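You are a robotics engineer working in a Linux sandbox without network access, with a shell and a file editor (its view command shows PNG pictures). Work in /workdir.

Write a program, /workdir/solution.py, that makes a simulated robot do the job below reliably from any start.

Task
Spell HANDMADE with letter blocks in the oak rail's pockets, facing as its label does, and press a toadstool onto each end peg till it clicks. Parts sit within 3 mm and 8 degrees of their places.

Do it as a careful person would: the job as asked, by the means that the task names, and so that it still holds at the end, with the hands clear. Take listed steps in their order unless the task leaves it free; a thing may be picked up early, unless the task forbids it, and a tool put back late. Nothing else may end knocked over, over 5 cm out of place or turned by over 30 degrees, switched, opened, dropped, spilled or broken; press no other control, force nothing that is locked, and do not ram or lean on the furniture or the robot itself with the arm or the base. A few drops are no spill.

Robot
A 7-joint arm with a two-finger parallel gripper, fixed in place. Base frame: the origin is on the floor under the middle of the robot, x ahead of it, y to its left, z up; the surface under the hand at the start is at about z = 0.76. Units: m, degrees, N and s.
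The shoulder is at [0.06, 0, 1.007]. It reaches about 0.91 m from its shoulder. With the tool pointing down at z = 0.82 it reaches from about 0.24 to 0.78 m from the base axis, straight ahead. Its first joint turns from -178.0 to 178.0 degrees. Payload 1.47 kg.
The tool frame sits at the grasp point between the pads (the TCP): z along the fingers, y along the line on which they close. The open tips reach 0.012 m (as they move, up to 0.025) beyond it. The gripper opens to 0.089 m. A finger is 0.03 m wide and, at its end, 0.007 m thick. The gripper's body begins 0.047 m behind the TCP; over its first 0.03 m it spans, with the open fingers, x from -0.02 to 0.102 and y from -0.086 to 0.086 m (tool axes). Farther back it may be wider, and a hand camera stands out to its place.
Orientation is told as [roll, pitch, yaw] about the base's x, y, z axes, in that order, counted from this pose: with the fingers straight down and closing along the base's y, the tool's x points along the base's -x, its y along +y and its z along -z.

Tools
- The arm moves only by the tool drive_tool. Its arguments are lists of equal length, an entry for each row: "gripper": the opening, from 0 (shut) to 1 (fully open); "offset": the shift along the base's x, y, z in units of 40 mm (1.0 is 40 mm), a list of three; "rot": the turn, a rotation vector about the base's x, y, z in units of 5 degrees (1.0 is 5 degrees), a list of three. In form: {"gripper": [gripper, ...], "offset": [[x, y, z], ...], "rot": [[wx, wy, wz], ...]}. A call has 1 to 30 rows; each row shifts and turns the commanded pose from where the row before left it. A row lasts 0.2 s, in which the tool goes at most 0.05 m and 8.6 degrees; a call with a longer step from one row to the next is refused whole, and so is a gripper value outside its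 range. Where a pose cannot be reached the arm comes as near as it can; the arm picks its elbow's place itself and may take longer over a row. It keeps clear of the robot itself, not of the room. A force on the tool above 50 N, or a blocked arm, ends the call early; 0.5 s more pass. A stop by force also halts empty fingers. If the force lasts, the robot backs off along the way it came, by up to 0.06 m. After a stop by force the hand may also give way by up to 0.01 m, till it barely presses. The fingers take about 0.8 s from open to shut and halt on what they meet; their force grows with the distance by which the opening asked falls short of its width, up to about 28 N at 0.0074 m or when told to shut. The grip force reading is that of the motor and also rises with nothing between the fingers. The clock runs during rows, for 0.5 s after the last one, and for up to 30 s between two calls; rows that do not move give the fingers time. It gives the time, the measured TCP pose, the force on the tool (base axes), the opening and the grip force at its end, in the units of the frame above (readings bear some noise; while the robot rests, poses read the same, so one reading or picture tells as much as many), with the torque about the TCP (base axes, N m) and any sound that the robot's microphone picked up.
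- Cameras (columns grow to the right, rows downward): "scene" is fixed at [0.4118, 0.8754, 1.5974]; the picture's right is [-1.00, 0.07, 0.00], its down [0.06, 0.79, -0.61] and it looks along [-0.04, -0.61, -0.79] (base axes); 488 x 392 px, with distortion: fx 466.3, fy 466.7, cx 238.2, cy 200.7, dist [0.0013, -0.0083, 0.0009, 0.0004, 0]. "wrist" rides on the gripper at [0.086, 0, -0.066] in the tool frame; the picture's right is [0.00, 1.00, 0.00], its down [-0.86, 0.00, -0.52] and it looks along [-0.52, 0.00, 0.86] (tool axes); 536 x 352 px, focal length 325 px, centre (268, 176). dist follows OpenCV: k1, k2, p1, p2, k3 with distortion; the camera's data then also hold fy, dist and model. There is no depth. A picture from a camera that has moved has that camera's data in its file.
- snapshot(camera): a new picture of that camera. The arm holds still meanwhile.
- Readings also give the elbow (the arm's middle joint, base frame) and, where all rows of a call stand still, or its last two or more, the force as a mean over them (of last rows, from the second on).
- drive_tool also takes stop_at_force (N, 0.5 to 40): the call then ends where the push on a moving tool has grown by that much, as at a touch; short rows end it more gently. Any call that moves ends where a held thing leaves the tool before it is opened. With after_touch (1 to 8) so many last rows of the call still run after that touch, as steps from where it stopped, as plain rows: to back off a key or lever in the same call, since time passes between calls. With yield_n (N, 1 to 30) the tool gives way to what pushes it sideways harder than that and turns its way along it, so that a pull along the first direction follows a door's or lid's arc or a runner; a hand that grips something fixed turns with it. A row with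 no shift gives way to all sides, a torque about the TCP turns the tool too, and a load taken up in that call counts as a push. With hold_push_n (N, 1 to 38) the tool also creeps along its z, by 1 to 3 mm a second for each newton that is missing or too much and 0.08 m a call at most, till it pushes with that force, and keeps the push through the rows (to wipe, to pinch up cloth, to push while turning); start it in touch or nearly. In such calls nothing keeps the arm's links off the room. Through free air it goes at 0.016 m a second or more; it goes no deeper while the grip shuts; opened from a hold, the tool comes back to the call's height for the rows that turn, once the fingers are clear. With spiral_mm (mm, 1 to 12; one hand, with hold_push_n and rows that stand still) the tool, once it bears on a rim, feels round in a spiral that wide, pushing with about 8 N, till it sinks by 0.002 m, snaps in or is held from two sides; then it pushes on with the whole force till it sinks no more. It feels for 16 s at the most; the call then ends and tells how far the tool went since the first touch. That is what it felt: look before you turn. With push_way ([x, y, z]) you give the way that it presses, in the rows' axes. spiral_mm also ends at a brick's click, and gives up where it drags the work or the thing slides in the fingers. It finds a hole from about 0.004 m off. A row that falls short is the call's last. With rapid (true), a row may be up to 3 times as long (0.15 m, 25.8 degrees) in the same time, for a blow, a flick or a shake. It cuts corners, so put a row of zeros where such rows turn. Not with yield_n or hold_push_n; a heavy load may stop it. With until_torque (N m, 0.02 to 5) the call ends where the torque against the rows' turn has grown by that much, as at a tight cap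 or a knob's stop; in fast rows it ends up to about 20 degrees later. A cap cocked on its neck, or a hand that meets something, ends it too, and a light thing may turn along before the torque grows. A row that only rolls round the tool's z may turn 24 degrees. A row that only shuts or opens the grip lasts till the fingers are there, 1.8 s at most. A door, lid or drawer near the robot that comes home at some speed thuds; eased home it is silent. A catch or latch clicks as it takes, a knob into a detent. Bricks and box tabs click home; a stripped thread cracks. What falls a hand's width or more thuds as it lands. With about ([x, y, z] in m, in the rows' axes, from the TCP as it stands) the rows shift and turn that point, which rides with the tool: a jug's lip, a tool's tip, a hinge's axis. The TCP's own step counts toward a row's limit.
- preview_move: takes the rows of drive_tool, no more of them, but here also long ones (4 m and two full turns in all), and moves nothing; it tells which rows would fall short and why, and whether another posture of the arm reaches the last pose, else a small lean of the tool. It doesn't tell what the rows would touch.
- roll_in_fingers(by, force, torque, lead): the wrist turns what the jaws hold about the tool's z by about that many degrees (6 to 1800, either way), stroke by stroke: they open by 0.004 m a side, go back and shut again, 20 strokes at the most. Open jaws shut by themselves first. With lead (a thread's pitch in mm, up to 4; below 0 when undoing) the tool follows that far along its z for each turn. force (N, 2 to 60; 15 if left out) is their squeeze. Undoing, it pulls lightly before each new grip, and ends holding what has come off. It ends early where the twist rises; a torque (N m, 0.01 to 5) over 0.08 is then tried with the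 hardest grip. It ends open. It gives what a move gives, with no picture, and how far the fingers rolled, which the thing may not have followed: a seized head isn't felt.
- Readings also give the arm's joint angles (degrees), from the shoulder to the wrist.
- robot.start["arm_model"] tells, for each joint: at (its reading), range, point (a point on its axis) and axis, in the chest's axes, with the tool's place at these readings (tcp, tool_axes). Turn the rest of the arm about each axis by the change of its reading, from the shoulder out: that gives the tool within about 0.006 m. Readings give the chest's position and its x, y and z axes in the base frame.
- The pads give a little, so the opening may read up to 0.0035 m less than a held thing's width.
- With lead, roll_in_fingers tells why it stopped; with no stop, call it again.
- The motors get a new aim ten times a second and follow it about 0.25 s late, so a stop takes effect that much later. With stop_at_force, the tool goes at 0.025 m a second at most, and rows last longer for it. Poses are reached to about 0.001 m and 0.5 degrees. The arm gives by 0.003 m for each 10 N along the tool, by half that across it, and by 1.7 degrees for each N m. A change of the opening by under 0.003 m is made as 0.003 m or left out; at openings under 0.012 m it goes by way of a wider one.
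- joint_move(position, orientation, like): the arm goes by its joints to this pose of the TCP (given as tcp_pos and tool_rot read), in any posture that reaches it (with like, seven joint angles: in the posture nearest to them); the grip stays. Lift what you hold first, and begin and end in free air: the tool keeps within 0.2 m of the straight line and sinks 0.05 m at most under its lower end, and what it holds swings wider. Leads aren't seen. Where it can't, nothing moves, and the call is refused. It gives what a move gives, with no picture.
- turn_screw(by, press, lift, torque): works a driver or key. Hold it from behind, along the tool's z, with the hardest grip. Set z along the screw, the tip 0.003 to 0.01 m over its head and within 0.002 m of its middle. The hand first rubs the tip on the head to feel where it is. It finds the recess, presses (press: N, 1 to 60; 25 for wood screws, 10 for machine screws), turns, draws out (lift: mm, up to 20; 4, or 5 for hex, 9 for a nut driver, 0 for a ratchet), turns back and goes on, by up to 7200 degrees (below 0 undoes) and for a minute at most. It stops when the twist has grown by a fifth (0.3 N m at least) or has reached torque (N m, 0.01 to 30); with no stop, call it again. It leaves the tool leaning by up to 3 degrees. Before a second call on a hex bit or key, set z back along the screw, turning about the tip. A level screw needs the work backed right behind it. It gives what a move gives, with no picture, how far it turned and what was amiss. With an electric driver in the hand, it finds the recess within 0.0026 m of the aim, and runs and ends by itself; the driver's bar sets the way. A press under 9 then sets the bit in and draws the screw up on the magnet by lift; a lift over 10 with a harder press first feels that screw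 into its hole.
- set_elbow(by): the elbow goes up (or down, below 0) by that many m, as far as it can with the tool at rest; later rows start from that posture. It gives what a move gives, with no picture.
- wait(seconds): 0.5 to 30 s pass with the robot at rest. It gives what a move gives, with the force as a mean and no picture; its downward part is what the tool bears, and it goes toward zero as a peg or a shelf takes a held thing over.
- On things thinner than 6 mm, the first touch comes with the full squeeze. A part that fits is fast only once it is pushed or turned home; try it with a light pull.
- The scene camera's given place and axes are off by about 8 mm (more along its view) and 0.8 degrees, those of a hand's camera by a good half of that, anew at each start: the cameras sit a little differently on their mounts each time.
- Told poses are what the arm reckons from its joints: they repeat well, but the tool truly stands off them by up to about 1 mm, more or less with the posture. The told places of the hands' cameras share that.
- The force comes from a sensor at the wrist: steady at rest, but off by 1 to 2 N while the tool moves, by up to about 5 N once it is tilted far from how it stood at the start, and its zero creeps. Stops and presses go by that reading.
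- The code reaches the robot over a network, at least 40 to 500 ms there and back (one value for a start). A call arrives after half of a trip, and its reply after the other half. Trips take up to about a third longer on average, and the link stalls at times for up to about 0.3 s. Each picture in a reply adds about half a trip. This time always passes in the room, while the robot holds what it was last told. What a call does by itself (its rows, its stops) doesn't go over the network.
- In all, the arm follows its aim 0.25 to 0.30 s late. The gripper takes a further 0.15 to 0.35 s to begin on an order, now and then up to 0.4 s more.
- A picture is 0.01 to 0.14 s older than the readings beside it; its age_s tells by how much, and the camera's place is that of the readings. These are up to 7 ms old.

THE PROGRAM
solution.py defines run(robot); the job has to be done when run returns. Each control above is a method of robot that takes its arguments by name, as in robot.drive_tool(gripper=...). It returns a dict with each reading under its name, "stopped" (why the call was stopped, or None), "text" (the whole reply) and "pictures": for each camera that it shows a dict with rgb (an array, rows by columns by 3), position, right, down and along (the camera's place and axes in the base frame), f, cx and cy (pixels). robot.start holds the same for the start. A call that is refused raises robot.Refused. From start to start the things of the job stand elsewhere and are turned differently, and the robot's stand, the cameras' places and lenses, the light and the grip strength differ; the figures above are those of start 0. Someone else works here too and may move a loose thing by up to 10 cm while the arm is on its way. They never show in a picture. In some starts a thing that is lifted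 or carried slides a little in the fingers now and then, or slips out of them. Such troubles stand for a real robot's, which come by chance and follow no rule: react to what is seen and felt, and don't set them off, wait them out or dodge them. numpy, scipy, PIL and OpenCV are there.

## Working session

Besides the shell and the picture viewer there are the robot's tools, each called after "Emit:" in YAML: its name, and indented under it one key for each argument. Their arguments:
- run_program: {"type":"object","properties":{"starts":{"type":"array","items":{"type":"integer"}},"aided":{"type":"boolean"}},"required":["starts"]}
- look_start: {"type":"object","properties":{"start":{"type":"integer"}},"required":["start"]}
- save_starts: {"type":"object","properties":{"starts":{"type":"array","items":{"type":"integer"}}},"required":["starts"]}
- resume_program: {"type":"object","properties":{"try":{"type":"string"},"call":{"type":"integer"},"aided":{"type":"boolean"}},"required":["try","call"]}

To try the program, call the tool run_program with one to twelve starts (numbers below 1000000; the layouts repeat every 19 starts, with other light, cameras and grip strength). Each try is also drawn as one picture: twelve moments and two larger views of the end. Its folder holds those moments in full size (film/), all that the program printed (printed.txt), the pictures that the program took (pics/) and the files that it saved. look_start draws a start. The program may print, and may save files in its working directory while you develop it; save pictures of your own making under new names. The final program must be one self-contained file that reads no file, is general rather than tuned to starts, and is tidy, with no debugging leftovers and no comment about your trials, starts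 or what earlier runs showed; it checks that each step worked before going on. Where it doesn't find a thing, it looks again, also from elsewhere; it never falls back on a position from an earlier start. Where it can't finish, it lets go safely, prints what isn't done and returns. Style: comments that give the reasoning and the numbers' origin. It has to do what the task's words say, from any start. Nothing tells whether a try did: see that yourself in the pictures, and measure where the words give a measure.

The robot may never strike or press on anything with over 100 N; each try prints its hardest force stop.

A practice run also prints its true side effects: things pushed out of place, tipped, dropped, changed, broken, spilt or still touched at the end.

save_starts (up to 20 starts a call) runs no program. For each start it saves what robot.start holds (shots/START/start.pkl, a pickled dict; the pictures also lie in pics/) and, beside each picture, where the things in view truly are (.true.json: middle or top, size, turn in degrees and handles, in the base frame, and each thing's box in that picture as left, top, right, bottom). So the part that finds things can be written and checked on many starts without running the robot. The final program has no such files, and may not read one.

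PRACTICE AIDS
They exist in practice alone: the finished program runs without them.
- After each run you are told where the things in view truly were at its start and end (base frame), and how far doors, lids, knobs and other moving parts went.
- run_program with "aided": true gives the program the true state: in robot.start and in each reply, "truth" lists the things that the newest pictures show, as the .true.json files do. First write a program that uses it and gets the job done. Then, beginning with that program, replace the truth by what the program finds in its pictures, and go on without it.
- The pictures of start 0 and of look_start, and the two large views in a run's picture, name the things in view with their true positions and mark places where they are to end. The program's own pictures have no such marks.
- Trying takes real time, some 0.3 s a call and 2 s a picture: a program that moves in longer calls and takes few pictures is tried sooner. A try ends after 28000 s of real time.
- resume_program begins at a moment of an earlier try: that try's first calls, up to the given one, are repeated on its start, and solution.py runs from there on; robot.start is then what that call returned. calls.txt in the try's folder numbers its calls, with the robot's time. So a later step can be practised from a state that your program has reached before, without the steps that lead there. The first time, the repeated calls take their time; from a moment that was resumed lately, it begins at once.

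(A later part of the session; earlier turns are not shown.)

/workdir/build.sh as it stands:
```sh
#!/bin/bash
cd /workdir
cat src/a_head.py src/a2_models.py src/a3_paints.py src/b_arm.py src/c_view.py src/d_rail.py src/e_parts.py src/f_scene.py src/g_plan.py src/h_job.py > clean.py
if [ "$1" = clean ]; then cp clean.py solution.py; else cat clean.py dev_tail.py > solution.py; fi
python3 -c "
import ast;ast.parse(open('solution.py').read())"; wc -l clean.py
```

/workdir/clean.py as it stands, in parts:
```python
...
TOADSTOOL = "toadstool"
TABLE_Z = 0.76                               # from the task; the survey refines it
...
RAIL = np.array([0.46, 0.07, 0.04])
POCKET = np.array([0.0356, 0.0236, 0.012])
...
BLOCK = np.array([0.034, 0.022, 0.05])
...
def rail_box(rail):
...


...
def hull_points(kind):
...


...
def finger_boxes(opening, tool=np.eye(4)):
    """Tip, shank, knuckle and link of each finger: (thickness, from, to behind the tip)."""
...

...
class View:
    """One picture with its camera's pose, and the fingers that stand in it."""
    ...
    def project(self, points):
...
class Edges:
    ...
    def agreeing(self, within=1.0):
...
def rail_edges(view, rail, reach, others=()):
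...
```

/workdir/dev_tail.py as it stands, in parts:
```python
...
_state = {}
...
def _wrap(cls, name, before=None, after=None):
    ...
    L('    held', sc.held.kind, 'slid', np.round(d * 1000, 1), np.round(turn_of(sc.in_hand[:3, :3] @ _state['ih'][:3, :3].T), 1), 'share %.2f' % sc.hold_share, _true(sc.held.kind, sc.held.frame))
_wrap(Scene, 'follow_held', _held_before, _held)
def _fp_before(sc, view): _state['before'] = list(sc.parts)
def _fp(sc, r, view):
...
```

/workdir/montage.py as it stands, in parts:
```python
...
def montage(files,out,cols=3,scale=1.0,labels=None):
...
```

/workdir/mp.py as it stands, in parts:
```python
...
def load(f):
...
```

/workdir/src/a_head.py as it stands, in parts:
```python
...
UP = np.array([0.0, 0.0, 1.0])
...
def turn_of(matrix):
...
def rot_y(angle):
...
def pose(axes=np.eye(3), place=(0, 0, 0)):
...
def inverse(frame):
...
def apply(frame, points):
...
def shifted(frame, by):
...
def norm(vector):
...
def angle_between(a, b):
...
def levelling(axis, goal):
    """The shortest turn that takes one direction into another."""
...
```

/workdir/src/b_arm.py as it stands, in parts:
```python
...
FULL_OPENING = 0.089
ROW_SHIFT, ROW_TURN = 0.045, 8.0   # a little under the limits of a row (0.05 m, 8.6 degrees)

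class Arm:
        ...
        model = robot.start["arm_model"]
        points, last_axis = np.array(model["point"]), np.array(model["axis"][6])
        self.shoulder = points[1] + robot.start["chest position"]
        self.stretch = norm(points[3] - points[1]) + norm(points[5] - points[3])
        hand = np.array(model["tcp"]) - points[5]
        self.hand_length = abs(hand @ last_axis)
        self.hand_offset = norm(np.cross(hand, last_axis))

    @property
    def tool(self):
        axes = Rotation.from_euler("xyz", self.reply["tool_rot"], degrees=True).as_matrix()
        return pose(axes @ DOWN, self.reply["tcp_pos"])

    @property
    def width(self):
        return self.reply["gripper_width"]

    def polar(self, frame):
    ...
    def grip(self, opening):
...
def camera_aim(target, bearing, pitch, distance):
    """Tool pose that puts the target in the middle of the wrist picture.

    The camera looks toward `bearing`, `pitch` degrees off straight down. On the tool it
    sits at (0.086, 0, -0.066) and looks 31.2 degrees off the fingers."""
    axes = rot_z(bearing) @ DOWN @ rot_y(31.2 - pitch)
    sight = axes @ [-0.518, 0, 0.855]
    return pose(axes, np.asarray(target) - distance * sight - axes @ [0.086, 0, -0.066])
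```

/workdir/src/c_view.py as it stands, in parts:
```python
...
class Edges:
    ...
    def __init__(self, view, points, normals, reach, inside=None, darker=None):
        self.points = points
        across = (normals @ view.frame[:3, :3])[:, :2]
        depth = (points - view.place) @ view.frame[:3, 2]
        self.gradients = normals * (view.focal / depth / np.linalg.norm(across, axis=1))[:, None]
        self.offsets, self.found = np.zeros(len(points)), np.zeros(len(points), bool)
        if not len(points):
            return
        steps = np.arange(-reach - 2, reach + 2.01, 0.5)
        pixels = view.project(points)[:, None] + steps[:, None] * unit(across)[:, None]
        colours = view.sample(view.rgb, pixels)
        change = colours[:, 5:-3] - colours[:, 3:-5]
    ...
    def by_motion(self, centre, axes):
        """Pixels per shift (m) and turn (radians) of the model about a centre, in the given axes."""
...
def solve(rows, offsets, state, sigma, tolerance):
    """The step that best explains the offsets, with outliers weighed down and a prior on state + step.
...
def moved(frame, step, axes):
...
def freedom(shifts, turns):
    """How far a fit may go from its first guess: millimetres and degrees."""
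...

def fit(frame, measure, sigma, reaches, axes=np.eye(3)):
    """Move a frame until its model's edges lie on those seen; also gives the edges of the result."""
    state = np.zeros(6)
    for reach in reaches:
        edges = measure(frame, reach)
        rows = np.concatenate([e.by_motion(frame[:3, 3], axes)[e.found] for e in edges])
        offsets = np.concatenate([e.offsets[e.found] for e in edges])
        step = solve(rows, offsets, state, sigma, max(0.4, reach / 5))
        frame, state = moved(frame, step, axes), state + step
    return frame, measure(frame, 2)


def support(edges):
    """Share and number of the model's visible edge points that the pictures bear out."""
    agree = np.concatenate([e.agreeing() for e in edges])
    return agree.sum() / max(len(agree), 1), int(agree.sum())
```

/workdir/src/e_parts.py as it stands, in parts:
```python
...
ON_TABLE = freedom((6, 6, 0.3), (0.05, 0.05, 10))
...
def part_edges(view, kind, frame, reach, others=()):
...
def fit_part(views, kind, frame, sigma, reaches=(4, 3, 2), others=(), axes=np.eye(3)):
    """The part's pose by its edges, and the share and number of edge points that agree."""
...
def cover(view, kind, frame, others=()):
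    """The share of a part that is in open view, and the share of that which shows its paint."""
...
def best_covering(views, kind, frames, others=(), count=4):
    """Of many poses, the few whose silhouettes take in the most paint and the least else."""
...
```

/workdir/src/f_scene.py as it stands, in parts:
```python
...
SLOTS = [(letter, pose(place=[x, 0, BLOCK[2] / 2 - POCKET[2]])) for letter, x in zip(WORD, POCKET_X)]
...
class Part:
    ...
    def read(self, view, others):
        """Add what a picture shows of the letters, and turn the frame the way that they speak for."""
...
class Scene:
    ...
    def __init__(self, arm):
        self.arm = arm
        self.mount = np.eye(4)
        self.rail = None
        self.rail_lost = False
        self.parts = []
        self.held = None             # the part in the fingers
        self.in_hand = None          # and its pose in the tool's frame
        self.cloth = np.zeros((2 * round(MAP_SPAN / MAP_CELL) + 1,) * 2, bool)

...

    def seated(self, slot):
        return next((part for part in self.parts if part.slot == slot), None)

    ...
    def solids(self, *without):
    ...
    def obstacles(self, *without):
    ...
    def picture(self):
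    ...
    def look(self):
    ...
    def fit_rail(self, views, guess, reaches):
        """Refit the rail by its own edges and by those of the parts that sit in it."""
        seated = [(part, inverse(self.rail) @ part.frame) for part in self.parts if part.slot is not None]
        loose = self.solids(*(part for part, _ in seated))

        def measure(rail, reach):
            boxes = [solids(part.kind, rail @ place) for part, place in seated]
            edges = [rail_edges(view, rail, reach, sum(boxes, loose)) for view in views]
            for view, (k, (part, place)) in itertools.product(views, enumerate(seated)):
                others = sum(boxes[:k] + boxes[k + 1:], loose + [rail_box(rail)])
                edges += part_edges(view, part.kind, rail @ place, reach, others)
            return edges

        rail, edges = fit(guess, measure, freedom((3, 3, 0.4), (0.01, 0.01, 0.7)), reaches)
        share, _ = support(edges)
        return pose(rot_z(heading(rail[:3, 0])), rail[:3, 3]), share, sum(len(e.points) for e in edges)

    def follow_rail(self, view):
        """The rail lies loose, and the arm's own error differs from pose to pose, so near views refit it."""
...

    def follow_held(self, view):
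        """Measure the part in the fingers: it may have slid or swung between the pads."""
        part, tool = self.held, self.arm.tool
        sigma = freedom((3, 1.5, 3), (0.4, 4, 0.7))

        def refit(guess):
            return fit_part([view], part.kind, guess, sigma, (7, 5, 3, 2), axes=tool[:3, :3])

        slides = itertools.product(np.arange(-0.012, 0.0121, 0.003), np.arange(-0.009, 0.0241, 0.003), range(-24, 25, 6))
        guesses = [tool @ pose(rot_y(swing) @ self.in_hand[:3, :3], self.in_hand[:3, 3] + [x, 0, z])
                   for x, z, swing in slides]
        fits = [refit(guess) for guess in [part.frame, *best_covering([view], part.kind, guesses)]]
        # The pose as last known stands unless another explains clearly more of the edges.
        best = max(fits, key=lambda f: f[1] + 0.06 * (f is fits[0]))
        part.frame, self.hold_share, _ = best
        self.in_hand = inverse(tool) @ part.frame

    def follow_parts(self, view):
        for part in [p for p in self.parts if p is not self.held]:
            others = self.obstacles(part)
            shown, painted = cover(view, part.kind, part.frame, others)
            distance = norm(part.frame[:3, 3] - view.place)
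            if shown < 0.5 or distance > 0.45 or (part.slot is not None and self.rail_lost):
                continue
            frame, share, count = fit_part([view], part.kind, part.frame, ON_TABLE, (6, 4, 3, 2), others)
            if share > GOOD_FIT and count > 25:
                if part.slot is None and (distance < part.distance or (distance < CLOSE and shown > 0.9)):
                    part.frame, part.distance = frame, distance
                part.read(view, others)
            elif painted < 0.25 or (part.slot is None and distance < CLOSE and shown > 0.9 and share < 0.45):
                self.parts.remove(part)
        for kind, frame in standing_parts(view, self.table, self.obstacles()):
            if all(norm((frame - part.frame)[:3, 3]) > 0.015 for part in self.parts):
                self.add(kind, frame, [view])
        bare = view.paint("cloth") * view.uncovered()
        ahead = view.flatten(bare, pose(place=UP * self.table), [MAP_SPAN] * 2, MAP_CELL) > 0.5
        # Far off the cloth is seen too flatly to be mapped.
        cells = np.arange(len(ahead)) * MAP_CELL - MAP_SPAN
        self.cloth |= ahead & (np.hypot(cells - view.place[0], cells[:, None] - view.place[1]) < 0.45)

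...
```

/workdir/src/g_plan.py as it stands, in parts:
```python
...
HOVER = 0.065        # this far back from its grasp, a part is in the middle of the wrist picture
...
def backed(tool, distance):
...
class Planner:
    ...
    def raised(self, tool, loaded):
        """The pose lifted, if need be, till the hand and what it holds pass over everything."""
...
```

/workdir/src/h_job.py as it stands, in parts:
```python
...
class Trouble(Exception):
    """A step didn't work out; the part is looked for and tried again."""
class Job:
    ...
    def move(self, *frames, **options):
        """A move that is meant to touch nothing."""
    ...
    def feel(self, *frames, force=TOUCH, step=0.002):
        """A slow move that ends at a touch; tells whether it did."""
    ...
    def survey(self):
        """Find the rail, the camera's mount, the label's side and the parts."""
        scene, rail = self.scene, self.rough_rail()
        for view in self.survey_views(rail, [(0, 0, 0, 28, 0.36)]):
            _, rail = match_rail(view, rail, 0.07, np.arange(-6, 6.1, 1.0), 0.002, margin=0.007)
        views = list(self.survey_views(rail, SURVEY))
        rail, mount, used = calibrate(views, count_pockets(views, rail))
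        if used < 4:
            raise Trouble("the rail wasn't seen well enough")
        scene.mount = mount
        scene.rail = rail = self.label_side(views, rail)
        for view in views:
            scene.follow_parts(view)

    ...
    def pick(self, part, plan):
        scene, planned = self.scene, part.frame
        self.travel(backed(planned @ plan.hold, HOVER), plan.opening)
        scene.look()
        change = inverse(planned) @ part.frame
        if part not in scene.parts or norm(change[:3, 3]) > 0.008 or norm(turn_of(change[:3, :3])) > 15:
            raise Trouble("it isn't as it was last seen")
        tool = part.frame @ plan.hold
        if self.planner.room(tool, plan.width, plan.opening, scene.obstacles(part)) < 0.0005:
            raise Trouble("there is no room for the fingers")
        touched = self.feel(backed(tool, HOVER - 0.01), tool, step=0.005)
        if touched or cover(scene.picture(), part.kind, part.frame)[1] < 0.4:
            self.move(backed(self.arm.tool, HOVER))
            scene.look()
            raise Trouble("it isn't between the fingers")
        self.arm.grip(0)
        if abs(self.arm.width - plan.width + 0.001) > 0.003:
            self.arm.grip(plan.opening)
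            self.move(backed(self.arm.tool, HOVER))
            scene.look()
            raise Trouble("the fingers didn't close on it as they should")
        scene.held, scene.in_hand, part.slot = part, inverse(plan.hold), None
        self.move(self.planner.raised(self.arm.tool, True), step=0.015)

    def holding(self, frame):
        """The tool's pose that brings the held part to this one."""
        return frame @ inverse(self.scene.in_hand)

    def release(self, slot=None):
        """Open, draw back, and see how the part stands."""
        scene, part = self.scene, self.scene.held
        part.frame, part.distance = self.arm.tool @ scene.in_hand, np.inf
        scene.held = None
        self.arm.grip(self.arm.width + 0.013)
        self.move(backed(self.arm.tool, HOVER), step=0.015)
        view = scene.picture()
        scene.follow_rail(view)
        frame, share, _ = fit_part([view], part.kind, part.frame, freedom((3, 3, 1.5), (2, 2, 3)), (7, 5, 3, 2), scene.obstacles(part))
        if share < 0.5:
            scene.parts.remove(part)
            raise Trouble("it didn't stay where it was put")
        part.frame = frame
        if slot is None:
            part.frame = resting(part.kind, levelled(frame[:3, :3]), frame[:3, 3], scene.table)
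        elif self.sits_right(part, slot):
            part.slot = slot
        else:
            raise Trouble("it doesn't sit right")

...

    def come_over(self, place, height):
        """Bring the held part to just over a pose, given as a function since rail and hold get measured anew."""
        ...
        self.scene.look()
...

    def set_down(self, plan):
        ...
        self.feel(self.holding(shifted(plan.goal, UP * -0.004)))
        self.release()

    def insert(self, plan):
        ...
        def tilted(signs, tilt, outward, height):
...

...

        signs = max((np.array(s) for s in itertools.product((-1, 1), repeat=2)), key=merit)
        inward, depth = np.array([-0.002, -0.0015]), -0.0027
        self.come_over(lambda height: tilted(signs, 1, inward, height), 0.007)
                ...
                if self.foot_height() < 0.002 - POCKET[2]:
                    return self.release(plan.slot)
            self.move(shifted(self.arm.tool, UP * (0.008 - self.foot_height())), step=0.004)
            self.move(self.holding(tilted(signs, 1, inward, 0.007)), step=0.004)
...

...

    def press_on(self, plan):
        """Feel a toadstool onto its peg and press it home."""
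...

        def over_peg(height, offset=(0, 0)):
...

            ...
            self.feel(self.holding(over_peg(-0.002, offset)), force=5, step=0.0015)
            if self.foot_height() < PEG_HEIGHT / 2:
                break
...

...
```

Emit:
run_program:
  starts: [1]
  aided: true

```text
start 1: the program ran to its end; ended at 621 s after 354 calls; force stops 0; side effects: sign block4 is still touched; picture: runs/008_start1/film.png
truly, at the start (base frame, m): oak sign rail middle [0.318, 0.365, 0.785], turned -47.0 degrees; red letter block middle [0.598, 0.118, 0.785], turned -140.0 degrees; blue letter block middle [0.008, 0.472, 0.785], turned -176.0 degrees; green letter block middle [0.5, 0.317, 0.785], turned 114.0 degrees; orange letter block middle [0.587, 0.037, 0.785], turned 143.0 degrees; purple letter block middle [0.036, 0.533, 0.785], turned 57.0 degrees; blue letter block middle [0.385, 0.19, 0.785], turned -144.0 degrees; orange letter block middle [0.091, 0.383, 0.785], turned -172.0 degrees; pink letter block middle [0.407, 0.127, 0.785], turned 149.0 degrees; wooden toadstool middle [0.138, 0.567, 0.783], turned 62.0 degrees; wooden toadstool middle [0.531, 0.157, 0.783], turned -52.0 degrees; teal letter block middle [0.226, 0.262, 0.785], turned -65.0 degrees; blue gift card middle [0.573, 0.354, 0.76], turned -54.0 degrees
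truly, at the end (base frame, m): oak sign rail middle [0.318, 0.361, 0.785], turned -47.0 degrees; red letter block middle [0.213, 0.473, 0.813], turned -47.0 degrees; blue letter block middle [0.242, 0.442, 0.813], turned -47.0 degrees; green letter block middle [0.272, 0.409, 0.813], turned -46.0 degrees; orange letter block middle [0.396, 0.274, 0.836], turned -41.0 degrees; purple letter block middle [0.333, 0.345, 0.813], turned -46.0 degrees; blue letter block middle [0.364, 0.313, 0.813], turned -47.0 degrees; orange letter block middle [0.303, 0.377, 0.813], turned -47.0 degrees; pink letter block middle [0.407, 0.127, 0.785], turned 149.0 degrees; wooden toadstool middle [0.138, 0.567, 0.783], turned 62.0 degrees; wooden toadstool middle [0.531, 0.157, 0.783], turned -52.0 degrees; teal letter block middle [0.226, 0.262, 0.785], turned -65.0 degrees; cream gift card middle [0.456, 0.442, 0.76], turned -31.0 degrees; blue gift card middle [0.573, 0.354, 0.76], turned -54.0 degrees; bag of carded green buttons middle [0.358, 0.55, 0.765], turned -31.0 degrees; weighing bowl middle [0.675, 0.223, 0.783], turned -45.0 degrees
A: it doesn't sit right
A: it doesn't sit right
A: it doesn't sit right
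A: it doesn't sit right
A: it doesn't sit right
A: it doesn't sit right
D: it doesn't sit right
A: it doesn't sit right
A: it doesn't sit right
A: it doesn't sit right
A: it doesn't sit right
A: it doesn't sit right
A: it doesn't sit right
D: it didn't go into its pocket
```

```bash
cd /workdir && sed -n 1,150p runs/008_start1/log.txt | grep -v "^    go.*tcp.*w 0.08" | cut -c1-230
```

```text
  PIC 0 scene
  PIC 1 wrist
  PIC 2 wrist
  PIC 3 wrist
  PIC 4 wrist
  PIC 5 wrist
  PIC 6 wrist
  PIC 7 wrist
  PIC 8 wrist
  PIC 9 wrist
  PIC 10 wrist
  PIC 11 wrist
  PIC 12 wrist
    NEW H [370.7  35.4 -15.1][  0.    0.  -92.6]
    NEW toadstool [296.3  13.6 -16.6][ 0.  -0.  47.2]
    NEW D [422.6 -28.4 -15.1][   0.    -0.  -172.1]
    NEW A [173.5 -71.6 -15.2][ -0.   -0.  -98.1]
    NEW N [160.1  99.9 -15.2][  0.   0. 160.]
    NEW F [  12.  -137.9  -15.1][ -0.    0.  -18.8]
    NEW A [-290.2 -153.7  -15.1][   0.    -0.  -129.2]
    NEW W [-254.3  -91.5  -15.1][-0.   0.   7.8]
    NEW D [-168.9 -153.2  -15.1][   0.    -0.  -124.1]
    NEW toadstool [-270.6    6.6  -16.5][-0.   0.  42.1]
    NEW M [-315.7  -90.5  -15.1][ -0.    0.  103.5]
    NEW E [235.1 -97.9 -15.1][  -0.    -0.  -163.1]
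SURVEY rail [317.51 365.85 799.84] -46.88950628393494 mount [ 0.03 -1.03 -3.69] [ 0.01  0.38 -0.68]
   part H None [370.7  35.4 -15.1][  0.    0.  -92.6] margin 0.13 d 0.35
   part toadstool None [298.   12.8 -16.7][ 0.   0.  41.1] margin 0.00 d 0.30
   part D None [422.6 -28.4 -15.1][   0.    -0.  -172.1] margin 0.10 d 0.37
   part A None [173.5 -71.6 -15.2][ -0.   -0.  -98.1] margin 1.11 d 0.24
   part N None [159.2  99.5 -15.2][  0.   0. 161.] margin 0.44 d 0.24
   part F None [  12.7 -138.2  -15.3][  0.    0.  -17.1] margin 0.51 d 0.25
   part A None [-289.5 -154.1  -15.1][  -0.    -0.  -128.4] margin 0.73 d 0.35
   part W None [-255.4  -92.   -15. ][0.  0.  8.2] margin 0.47 d 0.30
   part D None [-169.6 -154.5  -15.1][  -0.    -0.  -124.9] margin 0.46 d 0.27
   part toadstool None [-272.5    6.7  -16.5][ 0.  -0.  41.4] margin 0.00 d 0.29
   part M None [-315.3  -91.   -15.2][ -0.    0.  104.2] margin 0.45 d 0.34
   part E None [235.1 -97.9 -15.1][  -0.    -0.  -163.1] margin 0.23 d 0.37
FILL 0 H cpu 7
  PIC 13 wrist
    railfit [-1.5  0.3  0.1][ 0.   0.  -0.1] share 0.86 n 104
 PICK H [370.2  35.  -15.4][ -0.    0.  -92.5] lean 0->0 w 0.022 0.038 goal [-154.    0.   13.][0. 0. 0.] 0 cpu 8
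    go t=46.5 n=14  tcp [596.5 119.8 869.4] F [0.0, -0.2, 0.0] w 0.0376  
  PIC 14 wrist
    railfit [0. 0. 0.][0. 0. 0.] share 0.00 n 0
    go t=50.4 n=15 {'stop_at_force': 3.5} tcp [596.7 119.3 803.6] F [0.3, 0.0, -0.3] w 0.0376  
  PIC 15 wrist
    go t=51.9 n=1  tcp [596.7 119.1 803.6] F [0.2, -0.5, 0.0] w 0.0221  
    go t=54.3 n=9  tcp [596.8 118.7 910.4] F [-0.1, 0.0, -0.7] w 0.0221 held [371.3  34.9  90.6][ -0.1  -0.1 -93.2] 
 INSERT
    go t=59.1 n=21  tcp [209.7 472.1 910.2] F [-0.4, 0.0, -0.9] w 0.0221 held [-153.3   -2.8   90.7][ 9.4  6.1 -0.4] 
  PIC 16 wrist
    held H slid [-2.5 -0.4 -1.2] [ 0.2  1.7 -0.4] share 0.86 err [-1.8  1.7  0.1] yaw -47/-47 tilt 11/12
    railfit [ 0.5  0.3 -0.6][0.  0.  0.1] share 0.94 n 95
    go t=63.1 n=14 {'stop_at_force': 3.5} tcp [212.2 469.6 852.3] F [-0.9, 0.0, -0.8] w 0.0221 held [-152.7   -2.4   34.5][ 9.9  5.8 -0.3] 
  PIC 17 wrist
    held H slid [ 0.2 -0.  -0.4] [-0.2 -0.3  0.1] share 0.91 err [-1.5  1.5  0.8] yaw -47/-47 tilt 12/13
    railfit [ 0.1 -0.1 -0.1][0.  0.  0.1] share 0.91 n 78
    go t=65.0 n=4  tcp [211.1 470.  849.3] F [-0.6, -0.3, -0.5] w 0.0221 held [-153.6   -2.9   32. ][ 9.   6.  -0.6] 
    go t=66.8 n=6 {'stop_at_force': 3.5} tcp [211.7 468.9 842.1] F [-0.6, 0.2, -0.7] w 0.0221 held [-152.4   -3.    24.8][ 9.6  6.2 -0.5] 
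    go t=70.6 n=16  tcp [213.6 475.6 838.8] F [-1.1, 0.8, -0.1] w 0.0221 held [-154.1   -0.1   20.8][-0.2 -0.  -0.1] 
    go t=72.6 n=7 {'stop_at_force': 6} tcp [213.9 476.2 832.1] F [-0.1, -0.2, 0.3] w 0.0221 held [-154.3    0.5   14.1][-0.2 -0.1 -0.1] stopped in row 7: the force on the tool changed by as much as was aske
 RELEASE
    go t=73.8 n=1  tcp [213.9 476.2 832.1] F [-0.1, -0.1, -0.1] w 0.0349  
    go t=75.6 n=6  tcp [214.6 475.7 897.3] F [-0.4, 0.1, -0.4] w 0.0349  
  PIC 18 wrist
    railfit [ 0.4 -0.4 -0.2][ 0.   0.  -0.1] share 0.94 n 86
   SITS True H [ 0.7 -0.1  0.8] [-153.3   -0.1   13.8][-0.2  0.5  0.1] err [-0.5  0.4  0.5] yaw -47/-47 tilt 1/0
FILL 1 A cpu 9
 PICK A [-290.6 -153.9  -15. ][  -0.    -0.  -130.1] lean 0->0 w 0.022 0.038 goal [-110.    0.   13.][0. 0. 0.] 1 cpu 9
    go t=82.4 n=30  tcp [  6.4 471.6 869.1] F [-0.3, -0.2, 0.1] w 0.038  
    go t=83.2 n=1  tcp [  6.7 471.4 869.1] F [0.0, -0.1, -0.4] w 0.038  
  PIC 19 wrist
    railfit [1.7 0.9 0. ][ 0.   0.  -0.1] share 1.00 n 3
    go t=87.1 n=15 {'stop_at_force': 3.5} tcp [  7.4 472.4 804.9] F [0.2, -0.2, -0.2] w 0.038  
  PIC 20 wrist
    go t=88.6 n=1  tcp [  7.5 472.4 805.1] F [0.1, -0.5, -0.1] w 0.0221  
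    go t=90.8 n=8  tcp [  7.4 472.6 909.7] F [-0.2, -0.1, -0.7] w 0.0221 held [-290.2 -152.9   90. ][   0.1   -0.2 -129.2] 
 INSERT
    go t=97.5 n=30  tcp [236.4 443.6 908.8] F [-1.0, -0.3, -0.6] w 0.0221 held [-110.3   -2.5   89.4][ 9.4 -5.9  0.5] 
    go t=98.3 n=1  tcp [236.1 443.7 908.8] F [-1.0, 0.0, -0.8] w 0.0221 held [-110.6   -2.7   89.4][ 9.4 -5.9  0.6] 
  PIC 21 wrist
    held A slid [-1.4 -0.6 -0.6] [-0.1 -0.9  0.2] share 0.72 err [-0.8  0.9  0.7] yaw -47/-47 tilt 11/11
    railfit [ 0.2  0.1 -0.4][0.  0.  0.1] share 0.95 n 100
    go t=102.1 n=13 {'stop_at_force': 3.5} tcp [236.1 442.1 854.4] F [-0.9, -0.1, -0.5] w 0.0221 held [-110.6   -3.1   35.6][ 9.7 -5.9  0.4] 
  PIC 22 wrist
    held A slid [-1.3 -0.3  0.5] [ 0.1  3.  -0.1] share 0.63 err [-1.1  2.4 -0.2] yaw -47/-47 tilt 13/12
    railfit [-0.   0.1 -0.2][0. 0. 0.] share 0.86 n 80
    go t=103.9 n=4  tcp [237.8 441.  849.9] F [-1.0, 0.1, -0.2] w 0.0221 held [-111.    -2.4   30.7][ 9.5 -5.9  0.6] 
    go t=105.5 n=5 {'stop_at_force': 3.5} tcp [237.6 440.1 845.1] F [-0.7, 0.0, -0.3] w 0.0221 held [-110.5   -3.2   25.9][ 9.5 -5.9  0.6] 
    go t=109.5 n=17  tcp [243.4 443.6 840.3] F [-0.1, 0.4, -0.2] w 0.0221 held [-110.9    0.1   20.9][-0.1 -0.4 -0.1] 
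    go t=111.3 n=7 {'stop_at_force': 6} tcp [244.1 443.5 833.4] F [-0.6, 0.0, 0.7] w 0.0221 held [-110.5    0.6   14.1][ 0.1 -0.  -0.1] stopped in row 6: the force on the tool changed by as much as was aske
 RELEASE
    go t=112.5 n=1  tcp [244.1 443.5 833.4] F [0.0, 0.1, 0.0] w 0.0349  
    go t=114.3 n=6  tcp [245.4 441.2 898.5] F [-0.4, -0.2, -0.1] w 0.0349  
  PIC 23 wrist
    railfit [ 0.2 -0.7  0.6][ 0.   0.  -0.2] share 0.91 n 148
   SITS False A [-2.7  0.4 -2.8] [-112.7    0.4   10.2][ 0.3 -1.4  0.1] err [-2.3  3.2 -3.2] yaw -47/-47 tilt 1/0
PRINT A: it doesn't sit right
FILL 1 A cpu 11
 PICK A [-112.7    0.4   10.2][ 0.3 -1.4  0.1] lean 0->1 w 0.022 0.038 goal [-110.    0.   13.][0. 0. 0.] 1 cpu 11
    go t=115.5 n=2  tcp [240.7 448.3 895.2] F [-0.3, 0.0, -0.2] w 0.038  
  PIC 24 wrist
    railfit [ 0.3 -0.7  0.6][ 0.   0.  -0.2] share 0.91 n 155
    go t=119.9 n=16 {'stop_at_force': 3.5} tcp [239.6 447.3 829.2] F [-0.5, -0.1, 0.0] w 0.038  
  PIC 25 wrist
    go t=121.4 n=1  tcp [239.6 447.2 829.3] F [-0.4, 0.0, 0.1] w 0.0221  
    go t=123.4 n=7  tcp [239.9 446.9 909.6] F [-0.4, -0.3, -0.5] w 0.0221 held [-111.9   -0.9   90. ][ 0.3 -1.8 -0. ] 
 INSERT
    go t=124.6 n=3  tcp [235.7 443.8 909.8] F [-0.9, -0.3, -0.5] w 0.0221 held [-111.2   -2.9   90.6][ 9.5 -5.6  0.4] 
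  PIC 26 wrist
    held A slid [ 2.2 -0.5 -3.3] [-0.2 -2.4 -0.3] share 0.74 err [-1.4  1.4 -0.4] yaw -46/-47 tilt 10/10
    railfit [ 0.6 -0.3 -0.3][ 0.  0. -0.] share 0.96 n 96
    go t=128.6 n=14 {'stop_at_force': 3.5} tcp [234.6 445.7 850. ] F [-0.7, -0.3, 0.1] w 0.0221 held [-110.5   -2.4   34.5][ 9.6 -6.2  0.3] 
  PIC 27 wrist
    held A slid [-0.   0.3 -0.4] [ 0.1 -0.   0.4] share 0.78 err [-1.2  1.4  0.4] yaw -47/-47 tilt 12/12
    railfit [ 0.1 -0.3  0. ][0. 0. 0.] share 0.88 n 74
    go t=130.2 n=3  tcp [234.4 445.9 846.7] F [-0.8, 0.1, -0.2] w 0.0221 held [-111.1   -2.5   31.5][ 9.3 -5.8  0.4] 
    go t=132.0 n=6 {'stop_at_force': 3.5} tcp [234.7 445.2 840.4] F [-0.5, 0.2, -0.2] w 0.0221 held [-110.4   -2.8   25.2][ 9.3 -5.8  0.4] 
    go t=136.0 n=17  tcp [238.7 446.9 836.9] F [-0.1, 0.9, -0.1] w 0.0221 held [-110.6   -1.3   21. ][0.1 0.2 0.3] 
    go t=137.9 n=7 {'stop_at_force': 6} tcp [239.3 447.7 829.6] F [-0.5, 0.0, 0.8] w 0.0221 held [-110.6   -0.4   13.8][-0.1 -0.2 -0.2] stopped in row 7: the force on the tool changed by as much as was aske
 RELEASE
    go t=139.1 n=1  tcp [239.3 447.7 829.6] F [-0.4, -0.2, 0.3] w 0.0349  
    go t=140.8 n=6  tcp [238.5 448.9 894.4] F [-0.2, -0.1, -0.5] w 0.0349  
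  PIC 28 wrist
    railfit [ 0.2 -0.6  0.6][ 0.   0.  -0.2] share 0.91 n 151
   SITS False A [-2.7  0.5 -3. ] [-112.7    0.5   10. ][0.3 2.5 0. ] err [-2.4  3.9 -3.4] yaw -47/-47 tilt 3/0
PRINT A: it doesn't sit right
FILL 1 A cpu 12
 PICK A [-112.7    0.5   10. ][0.3 2.5 0. ] lean 0->3 w 0.022 0.038 goal [-110.    0.   13.][0. 0. 0.] 1 cpu 12
    go t=142.6 n=2  tcp [240.8 447.  894.5] F [-0.5, -0.4, -0.1] w 0.038  
  PIC 29 wrist
    railfit [-0.  -0.9  0.5][ 0.   0.  -0.2] share 0.89 n 158
    go t=146.7 n=15 {'stop_at_force': 3.5} tcp [240.1 446.9 829.7] F [0.0, -0.2, -0.1] w 0.038  
  PIC 30 wrist
    go t=148.0 n=1  tcp [240.1 447.  830. ] F [-0.2, -0.6, 0.2] w 0.0221  
    go t=150.0 n=7  tcp [240.2 447.4 909.2] F [0.0, 0.0, -0.3] w 0.0221 held [-113.1   -0.    89.6][ 0.3  2.7 -0. ] 
```

```bash
cd /workdir && cat >> lib.py <<'EOF'
def load_pics(run):
    return pickle.load(open('/workdir/runs/%s/pics.pkl'%run,'rb'))
def view_of(P):
    p=dict(P['pic']);p['rgb']=cv2.imdecode(p['rgb'],1)
    v=View(p,P['mount'],finger_boxes(P['width'],P['tool'])) if P['camera']=='wrist' else View(p)
    v.raw=p['rgb'][:,:,::-1].copy();return v
def overlay(v,edges,centre=None,z=1.0,size=None):
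    size=size or tuple(int(a*z) for a in v.size)
    c=v.size/2 if centre is None else centre
    M=np.array([[z,0,size[0]/2-z*c[0]],[0,z,size[1]/2-z*c[1]]])
    im=cv2.warpAffine(v.raw,M,size,flags=cv2.INTER_CUBIC)
    for e in edges:
        if len(e.points):
            for q,a in zip(v.project(e.points),e.agreeing()): cv2.circle(im,tuple(np.round(M@[*q,1]).astype(int).tolist()),1,(0,255,0) if a else (0,0,255),-1)
    return im
EOF
cat > show.py <<'EOF'
"""show.py run cols zoom n n n ...: pictures with the parts as believed AFTER the picture"""
from lib import *
from montage import montage
P=load_pics(sys.argv[1]);ims=[];z=float(sys.argv[3]);ns=[int(a) for a in sys.argv[4:]]
for n in ns:
    v=view_of(P[n]);Q=P[min(n+1,len(P)-1)];E=[]
    if Q['rail'] is not None and P[n]['camera']=='wrist':
        parts=[(k,(P[n]['tool']@Q['in_hand'] if any(h2 and k2==k for k2,_,_,h2 in P[n]['parts']) and (h or norm(f[:3,3]-(P[n]['tool']@Q['in_hand'])[:3,3])<.03) else f)) for k,f,s,h in Q['parts'] if not h or any(h2 for _,_,_,h2 in P[n]['parts'])]
        sol=[solids(k,f) for k,f in parts]
        E=[rail_edges(v,Q['rail'],2,sum(sol,[]))]
        for i,(k,f) in enumerate(parts): E+=part_edges(v,k,f,2,sum(sol[:i]+sol[i+1:],[rail_box(Q['rail'])]))
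    ims.append(overlay(v,E,z=z))
montage(ims,'v/a.png',int(sys.argv[2]),1.0,ns)
EOF
python3 - <<'EOF'
from lib import *
from montage import montage
P=load_pics('008_start1');ims=[]
for n in (17,22,23):
    v=view_of(P[n]);Q=P[n+1]
    k,f=[(k,f) for k,f,s,h in Q['parts'] if k==('H' if n==17 else 'A') and f[2,3]>.8][0]
    if n!=23: f=P[n]['tool']@Q['in_hand']
    ims.append(overlay(v,part_edges(v,k,f,2,[rail_box(Q['rail'])]),v.project(f[:3,3]),3,(520,640)))
montage(ims,'v/a.png',3,1.0)
EOF
```

```text
(no output)
```

View /workdir/v/a.png

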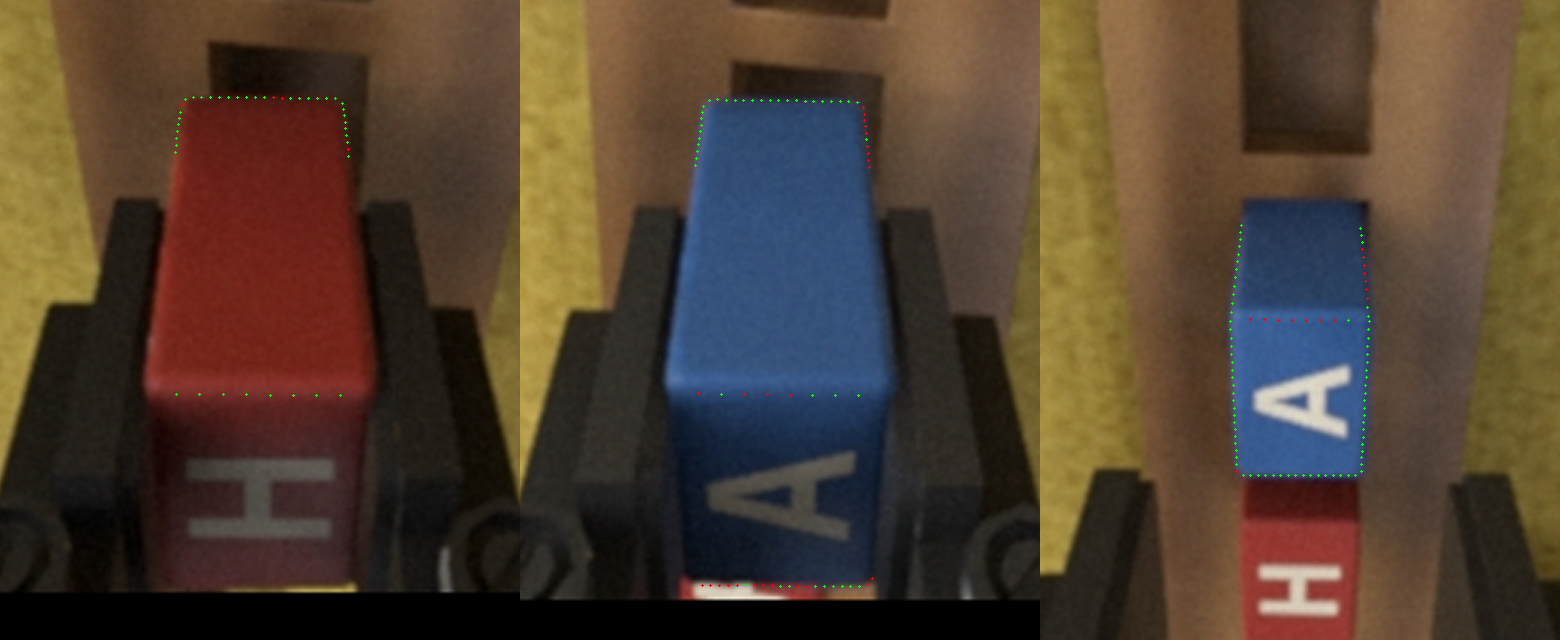

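```bash
cd /workdir && cat > edit.py <<'EOF'
def sub(f,a,b,n=1):
    f='/workdir/src/'+f if not f.startswith('/') else f
    s=open(f).read(); assert s.count(a)>=1,(f,a); assert n==0 or s.count(a)==n,(f,a,s.count(a)); open(f,'w').write(s.replace(a,b))
def between(f,a,b,new):
    f='/workdir/src/'+f if not f.startswith('/') else f
    s=open(f).read(); i=s.index(a); j=s.index(b,i+1) if b else len(s); open(f,'w').write(s[:i]+new+s[j:])
EOF
python3 - <<'EOF'
from edit import *
sub('c_view.py','''        self.points = points
        across''','''        self.points = points
        self.painted = inside is not None
        across''')
between('c_view.py','def fit(frame','def support','''def fit(frame, measure, sigma, reaches, axes=np.eye(3)):
    """Move a frame until its model's edges lie on those seen; also gives the edges of the result.

    Shade on eased edges makes a painted outline look up to a pixel too narrow or too wide all
    round. That is solved for as a seventh unknown, lest it be taken for a change of distance."""
    state = np.zeros(7)
    for reach in reaches:
        edges = measure(frame, reach)
        rows = np.concatenate([np.c_[e.by_motion(frame[:3, 3], axes), np.full(len(e.points), e.painted)][e.found]
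                               for e in edges])
        offsets = np.concatenate([e.offsets[e.found] for e in edges]) - rows[:, 6] * state[6]
        step = solve(rows, offsets, state, np.r_[sigma, 0.3], max(0.4, reach / 5))
        frame, state = moved(frame, step[:6], axes), state + step
    edges = measure(frame, 2)
    for e in edges:
        e.offsets -= e.painted * np.clip(state[6], -0.6, 0.6)
    return frame, edges


''')
between('f_scene.py','    @property\n    def table','    def seated','')
sub('f_scene.py','''        self.rail = None
''','''        self.table = TABLE_Z
        self.rail = None
''')
sub('f_scene.py','''        rail, edges = fit(guess, measure,''','''        guess = pose(guess[:3, :3], [*guess[:2, 3], self.table + RAIL[2]])
        rail, edges = fit(guess, measure,''')
between('f_scene.py','    def follow_held','    def follow_parts','''    def fit_held(self, view, guess, shifts, turns):
        return fit_part([view], self.held.kind, guess, freedom(shifts, turns), (7, 5, 3, 2), axes=self.arm.tool[:3, :3])

    def take(self, part):
        """Note how the part sits in the fingers while it still stands where it was: its height is known."""
        self.held, self.in_hand = part, inverse(self.arm.tool) @ part.frame
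        view = self.picture()
        # The closing jaws have centred and squared it.
        closing = self.in_hand[:3, abs(self.in_hand[1, :3]).argmax()]
        squared = np.eye(3) if part.kind == TOADSTOOL else levelling(closing, np.sign(closing[1]) * np.eye(3)[1])
        guess = self.arm.tool @ pose(squared @ self.in_hand[:3, :3], self.in_hand[:3, 3] * [1, 0, 1])
        part.frame, self.hold_share, _ = self.fit_held(view, guess, (2.5, 1.5, 0.2), (0.2, 0.2, 0.3))
        self.in_hand = inverse(self.arm.tool) @ part.frame
        return cover(view, part.kind, part.frame)[1] > 0.35

    def follow_held(self, view):
        """See whether the part has slid or swung between the pads, and if so, measure it anew."""
        part, tool = self.held, self.arm.tool
        frame, self.hold_share, _ = self.fit_held(view, part.frame, (2.5, 1, 0.1), (0.1, 0.1, 0.1))
        if self.hold_share < 0.5 or norm((frame - part.frame)[:3, 3]) > 0.0008:
            slides = itertools.product(np.arange(-0.012, 0.0121, 0.003), np.arange(-0.009, 0.0241, 0.003), range(-24, 25, 6))
            guesses = [tool @ pose(rot_y(swing) @ self.in_hand[:3, :3], self.in_hand[:3, 3] + [x, 0, z])
                       for x, z, swing in slides]
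            fits = [self.fit_held(view, guess, (2, 1, 3), (0.3, 3, 0.5))
                    for guess in [part.frame, *best_covering([view], part.kind, guesses)]]
            frame, self.hold_share, _ = max(fits, key=lambda f: f[1])
        part.frame, self.in_hand = frame, inverse(tool) @ frame

    def foot_height(self):
        """How far the held part's lowest point is over the rail's top."""
        return apply(self.arm.tool @ self.in_hand, hull_points(self.held.kind))[:, 2].min() - self.rail[2, 3]

    def foot_touches(self, height):
        """A touch tells the held part's distance from the camera better than a picture does."""
        frame = self.arm.tool @ self.in_hand
        sight = apply(frame, [0, 0, -BLOCK[2] / 2]) - apply(self.arm.tool, CAMERA)
        self.in_hand = inverse(self.arm.tool) @ shifted(frame, sight * (height - self.foot_height()) / sight[2])

''')
sub('b_arm.py','''ROW_SHIFT, ROW_TURN''','''CAMERA = np.array([0.086, 0, -0.066])   # its place on the tool; it looks 31.2 degrees off the fingers
ROW_SHIFT, ROW_TURN''')
sub('b_arm.py','''straight down. On the tool it
    sits at (0.086, 0, -0.066) and looks 31.2 degrees off the fingers."""''','''straight down."""''')
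sub('b_arm.py','axes @ [0.086, 0, -0.066])','axes @ CAMERA)')
sub('h_job.py','''        scene.mount = mount
''','''        scene.mount, scene.table = mount, rail[2, 3] - RAIL[2]
''')
between('h_job.py','        touched = self.feel(backed(tool','    def holding','''        if not self.feel(backed(tool, HOVER - 0.01), tool, step=0.005):
            self.arm.grip(0)
            if abs(self.arm.width - plan.width + 0.001) < 0.003 and scene.take(part):
                part.slot = None
                return self.move(self.planner.raised(self.arm.tool, True), step=0.015)
            scene.held = None
            self.arm.grip(plan.opening)
        self.move(backed(self.arm.tool, HOVER))
        scene.look()
        raise Trouble("the fingers didn't close on it as they should")

''')
between('h_job.py','    def release','    def come_over','''    def release(self, goal, slot=None):
        """Open, draw back, and see whether the part stands at its goal, which touch has shown it to be level with."""
        scene, part = self.scene, self.scene.held
        place = inverse(scene.rail) @ goal
        scene.held, part.frame, part.distance = None, goal, np.inf
        self.arm.grip(self.arm.width + 0.013)
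        self.move(backed(self.arm.tool, HOVER), step=0.015)
        view = scene.picture()
        scene.follow_rail(view)
        goal = scene.rail @ place
        part.frame, share, _ = fit_part([view], part.kind, goal, ON_TABLE, (7, 5, 3, 2), scene.obstacles(part))
        if share < 0.5 or (slot is not None and not self.sits_right(part, slot)):
            scene.parts.remove(part)
            raise Trouble("it doesn't stand as it should")
        part.slot = slot

    def sits_right(self, part, slot):
        """Within the task's 3 mm and 8 degrees."""
        error = inverse(self.scene.rail @ SLOTS[slot][1]) @ part.frame
        turned = angle_between(error[:3, 2], UP) if part.kind == TOADSTOOL else norm(turn_of(error[:3, :3]))
        return norm(error[:3, 3]) < 0.003 and turned < 8

''')
sub('h_job.py','''        self.release()
''','''        self.release(plan.goal)
''')
between('h_job.py','        inward, depth =','    def press_on','''        inward = np.array([-0.002, -0.0015])
        self.come_over(lambda height: tilted(signs, 1, inward, height), 0.008)
        for _ in range(3):
            # The corner dips in by 3.4 mm before the raised edges touch the rim.
            self.move(self.holding(tilted(signs, 1, inward, 0.004)), step=0.002)
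            self.feel(self.holding(tilted(signs, 1, inward, -0.006)), step=0.0012)
            depth = max(scene.foot_height() + 0.0006, -0.004)
            # 1.4 mm is the play and a little more: the arm or the loose rail gives by the rest.
            way = [tilted(signs, tilt, 0.0014, depth) for tilt in np.linspace(1, 0, 6)]
            self.move(*map(self.holding, way), step=0.0015)
            self.feel(*(self.holding(tilted(signs, 0, 0.0003, h)) for h in (depth - 0.002, -POCKET[2] - 0.004)), force=6)
            if scene.foot_height() < min(depth - 0.005, 0.004 - POCKET[2]):
                return self.release(scene.rail @ SLOTS[plan.slot][1], plan.slot)
            if scene.foot_height() > depth - 0.003:
                scene.foot_touches(0)
            self.move(shifted(self.arm.tool, UP * (0.008 - scene.foot_height())), step=0.004)
            self.move(self.holding(tilted(signs, 1, inward, 0.008)), step=0.004)
            scene.look()
        raise Trouble("it didn't go into its pocket")

''')
sub('h_job.py','if self.foot_height() < PEG','if scene.foot_height() < PEG')
sub('h_job.py','''        self.release(plan.slot)
''','''        self.release(over_peg(0), plan.slot)
''')
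sub('/workdir/dev_tail.py',"_wrap(Scene, 'follow_held', _held_before, _held)","_wrap(Scene, 'follow_held', _held_before, _held)\n_wrap(Scene, 'take', lambda sc, part: _state.update(ih=inverse(sc.arm.tool) @ part.frame), _held)")
EOF
./build.sh
```

```text
1523 clean.py
```

Emit:
run_program:
  starts: [1,0]
  aided: true

```text
start 1: the program ran to its end; ended at 534 s after 265 calls; force stops 0; side effects: sign block2 is still touched; picture: runs/009_start1/film.png
truly, at the start (base frame, m): oak sign rail middle [0.318, 0.365, 0.785], turned -47.0 degrees; red letter block middle [0.598, 0.118, 0.785], turned -140.0 degrees; blue letter block middle [0.008, 0.472, 0.785], turned -176.0 degrees; green letter block middle [0.5, 0.317, 0.785], turned 114.0 degrees; orange letter block middle [0.587, 0.037, 0.785], turned 143.0 degrees; purple letter block middle [0.036, 0.533, 0.785], turned 57.0 degrees; blue letter block middle [0.385, 0.19, 0.785], turned -144.0 degrees; orange letter block middle [0.091, 0.383, 0.785], turned -172.0 degrees; pink letter block middle [0.407, 0.127, 0.785], turned 149.0 degrees; wooden toadstool middle [0.138, 0.567, 0.783], turned 62.0 degrees; wooden toadstool middle [0.531, 0.157, 0.783], turned -52.0 degrees; teal letter block middle [0.226, 0.262, 0.785], turned -65.0 degrees; blue gift card middle [0.573, 0.354, 0.76], turned -54.0 degrees
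truly, at the end (base frame, m): oak sign rail middle [0.318, 0.365, 0.785], turned -47.0 degrees; red letter block middle [0.215, 0.475, 0.814], turned -47.0 degrees; blue letter block middle [0.247, 0.446, 0.845], turned -47.0 degrees; green letter block middle [0.5, 0.317, 0.785], turned 114.0 degrees; purple letter block middle [0.036, 0.533, 0.785], turned 57.0 degrees; blue letter block middle [0.385, 0.19, 0.785], turned -144.0 degrees; orange letter block middle [0.091, 0.383, 0.785], turned -172.0 degrees; pink letter block middle [0.407, 0.127, 0.785], turned 149.0 degrees; wooden toadstool middle [0.138, 0.567, 0.783], turned 62.0 degrees; bag of carded green buttons middle [0.358, 0.55, 0.765], turned -31.0 degrees; black letter block middle [0.078, 0.488, 0.785], turned -39.0 degrees; teal letter block middle [0.226, 0.262, 0.785], turned -65.0 degrees; bag of carded blue buttons middle [0.268, 0.658, 0.765], turned -50.0 degrees; cream gift card middle [0.456, 0.442, 0.76], turned -31.0 degrees; thread spool middle [0.435, 0.661, 0.781], turned -45.0 degrees; marker pen middle [0.512, 0.569, 0.769], turned 35.0 degrees
H: it doesn't stand as it should
H: none was found
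H: none was found
H: none was found
H: none was found
H: none was found
A: something is in the way

start 0: the program ran to its end; ended at 369 s after 197 calls; force stops 0; side effects: none; picture: runs/009_start0/film.png
truly, at the start (base frame, m): oak sign rail middle [0.551, 0.368, 0.785], turned -47.0 degrees; red letter block middle [0.736, 0.315, 0.785], turned -21.0 degrees; blue letter block middle [0.255, 0.438, 0.785], turned -85.0 degrees; green letter block middle [0.425, 0.37, 0.785], turned 87.0 degrees; orange letter block middle [0.62, 0.19, 0.785], turned 12.0 degrees; purple letter block middle [0.353, 0.416, 0.785], turned 47.0 degrees; blue letter block middle [0.644, 0.134, 0.785], turned -9.0 degrees; orange letter block middle [0.466, 0.276, 0.785], turned -148.0 degrees; pink letter block middle [0.67, 0.372, 0.785], turned 8.0 degrees; wooden toadstool middle [0.248, 0.615, 0.783], turned -46.0 degrees; wooden toadstool middle [0.767, 0.122, 0.783], turned 44.0 degrees; black letter block middle [0.254, 0.523, 0.785], turned -39.0 degrees; teal letter block middle [0.403, 0.297, 0.785], turned -65.0 degrees; bag of carded blue buttons middle [0.445, 0.693, 0.765], turned -50.0 degrees; bag of carded green buttons middle [0.535, 0.585, 0.765], turned -31.0 degrees
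truly, at the end (base frame, m): oak sign rail middle [0.55, 0.366, 0.785], turned -47.0 degrees; red letter block middle [0.445, 0.478, 0.813], turned -47.0 degrees; blue letter block middle [0.474, 0.445, 0.813], turned -47.0 degrees; green letter block middle [0.505, 0.414, 0.813], turned -47.0 degrees; orange letter block middle [0.625, 0.286, 0.813], turned -47.0 degrees; purple letter block middle [0.565, 0.349, 0.813], turned -47.0 degrees; blue letter block middle [0.595, 0.318, 0.813], turned -47.0 degrees; orange letter block middle [0.534, 0.382, 0.813], turned -47.0 degrees; pink letter block middle [0.655, 0.253, 0.813], turned -46.0 degrees; wooden toadstool middle [0.411, 0.514, 0.825], turned -133.0 degrees; wooden toadstool middle [0.689, 0.218, 0.825], turned 151.0 degrees; weighing bowl middle [0.852, 0.258, 0.783], turned -45.0 degrees; blue gift card middle [0.749, 0.389, 0.76], turned -54.0 degrees; rubber stamp middle [0.901, 0.386, 0.799], turned -45.0 degrees; ink pad middle [0.832, 0.472, 0.768], turned -45.0 degrees; cream gift card middle [0.633, 0.478, 0.76], turned -31.0 degrees
toadstool: no click
toadstool: no click
```

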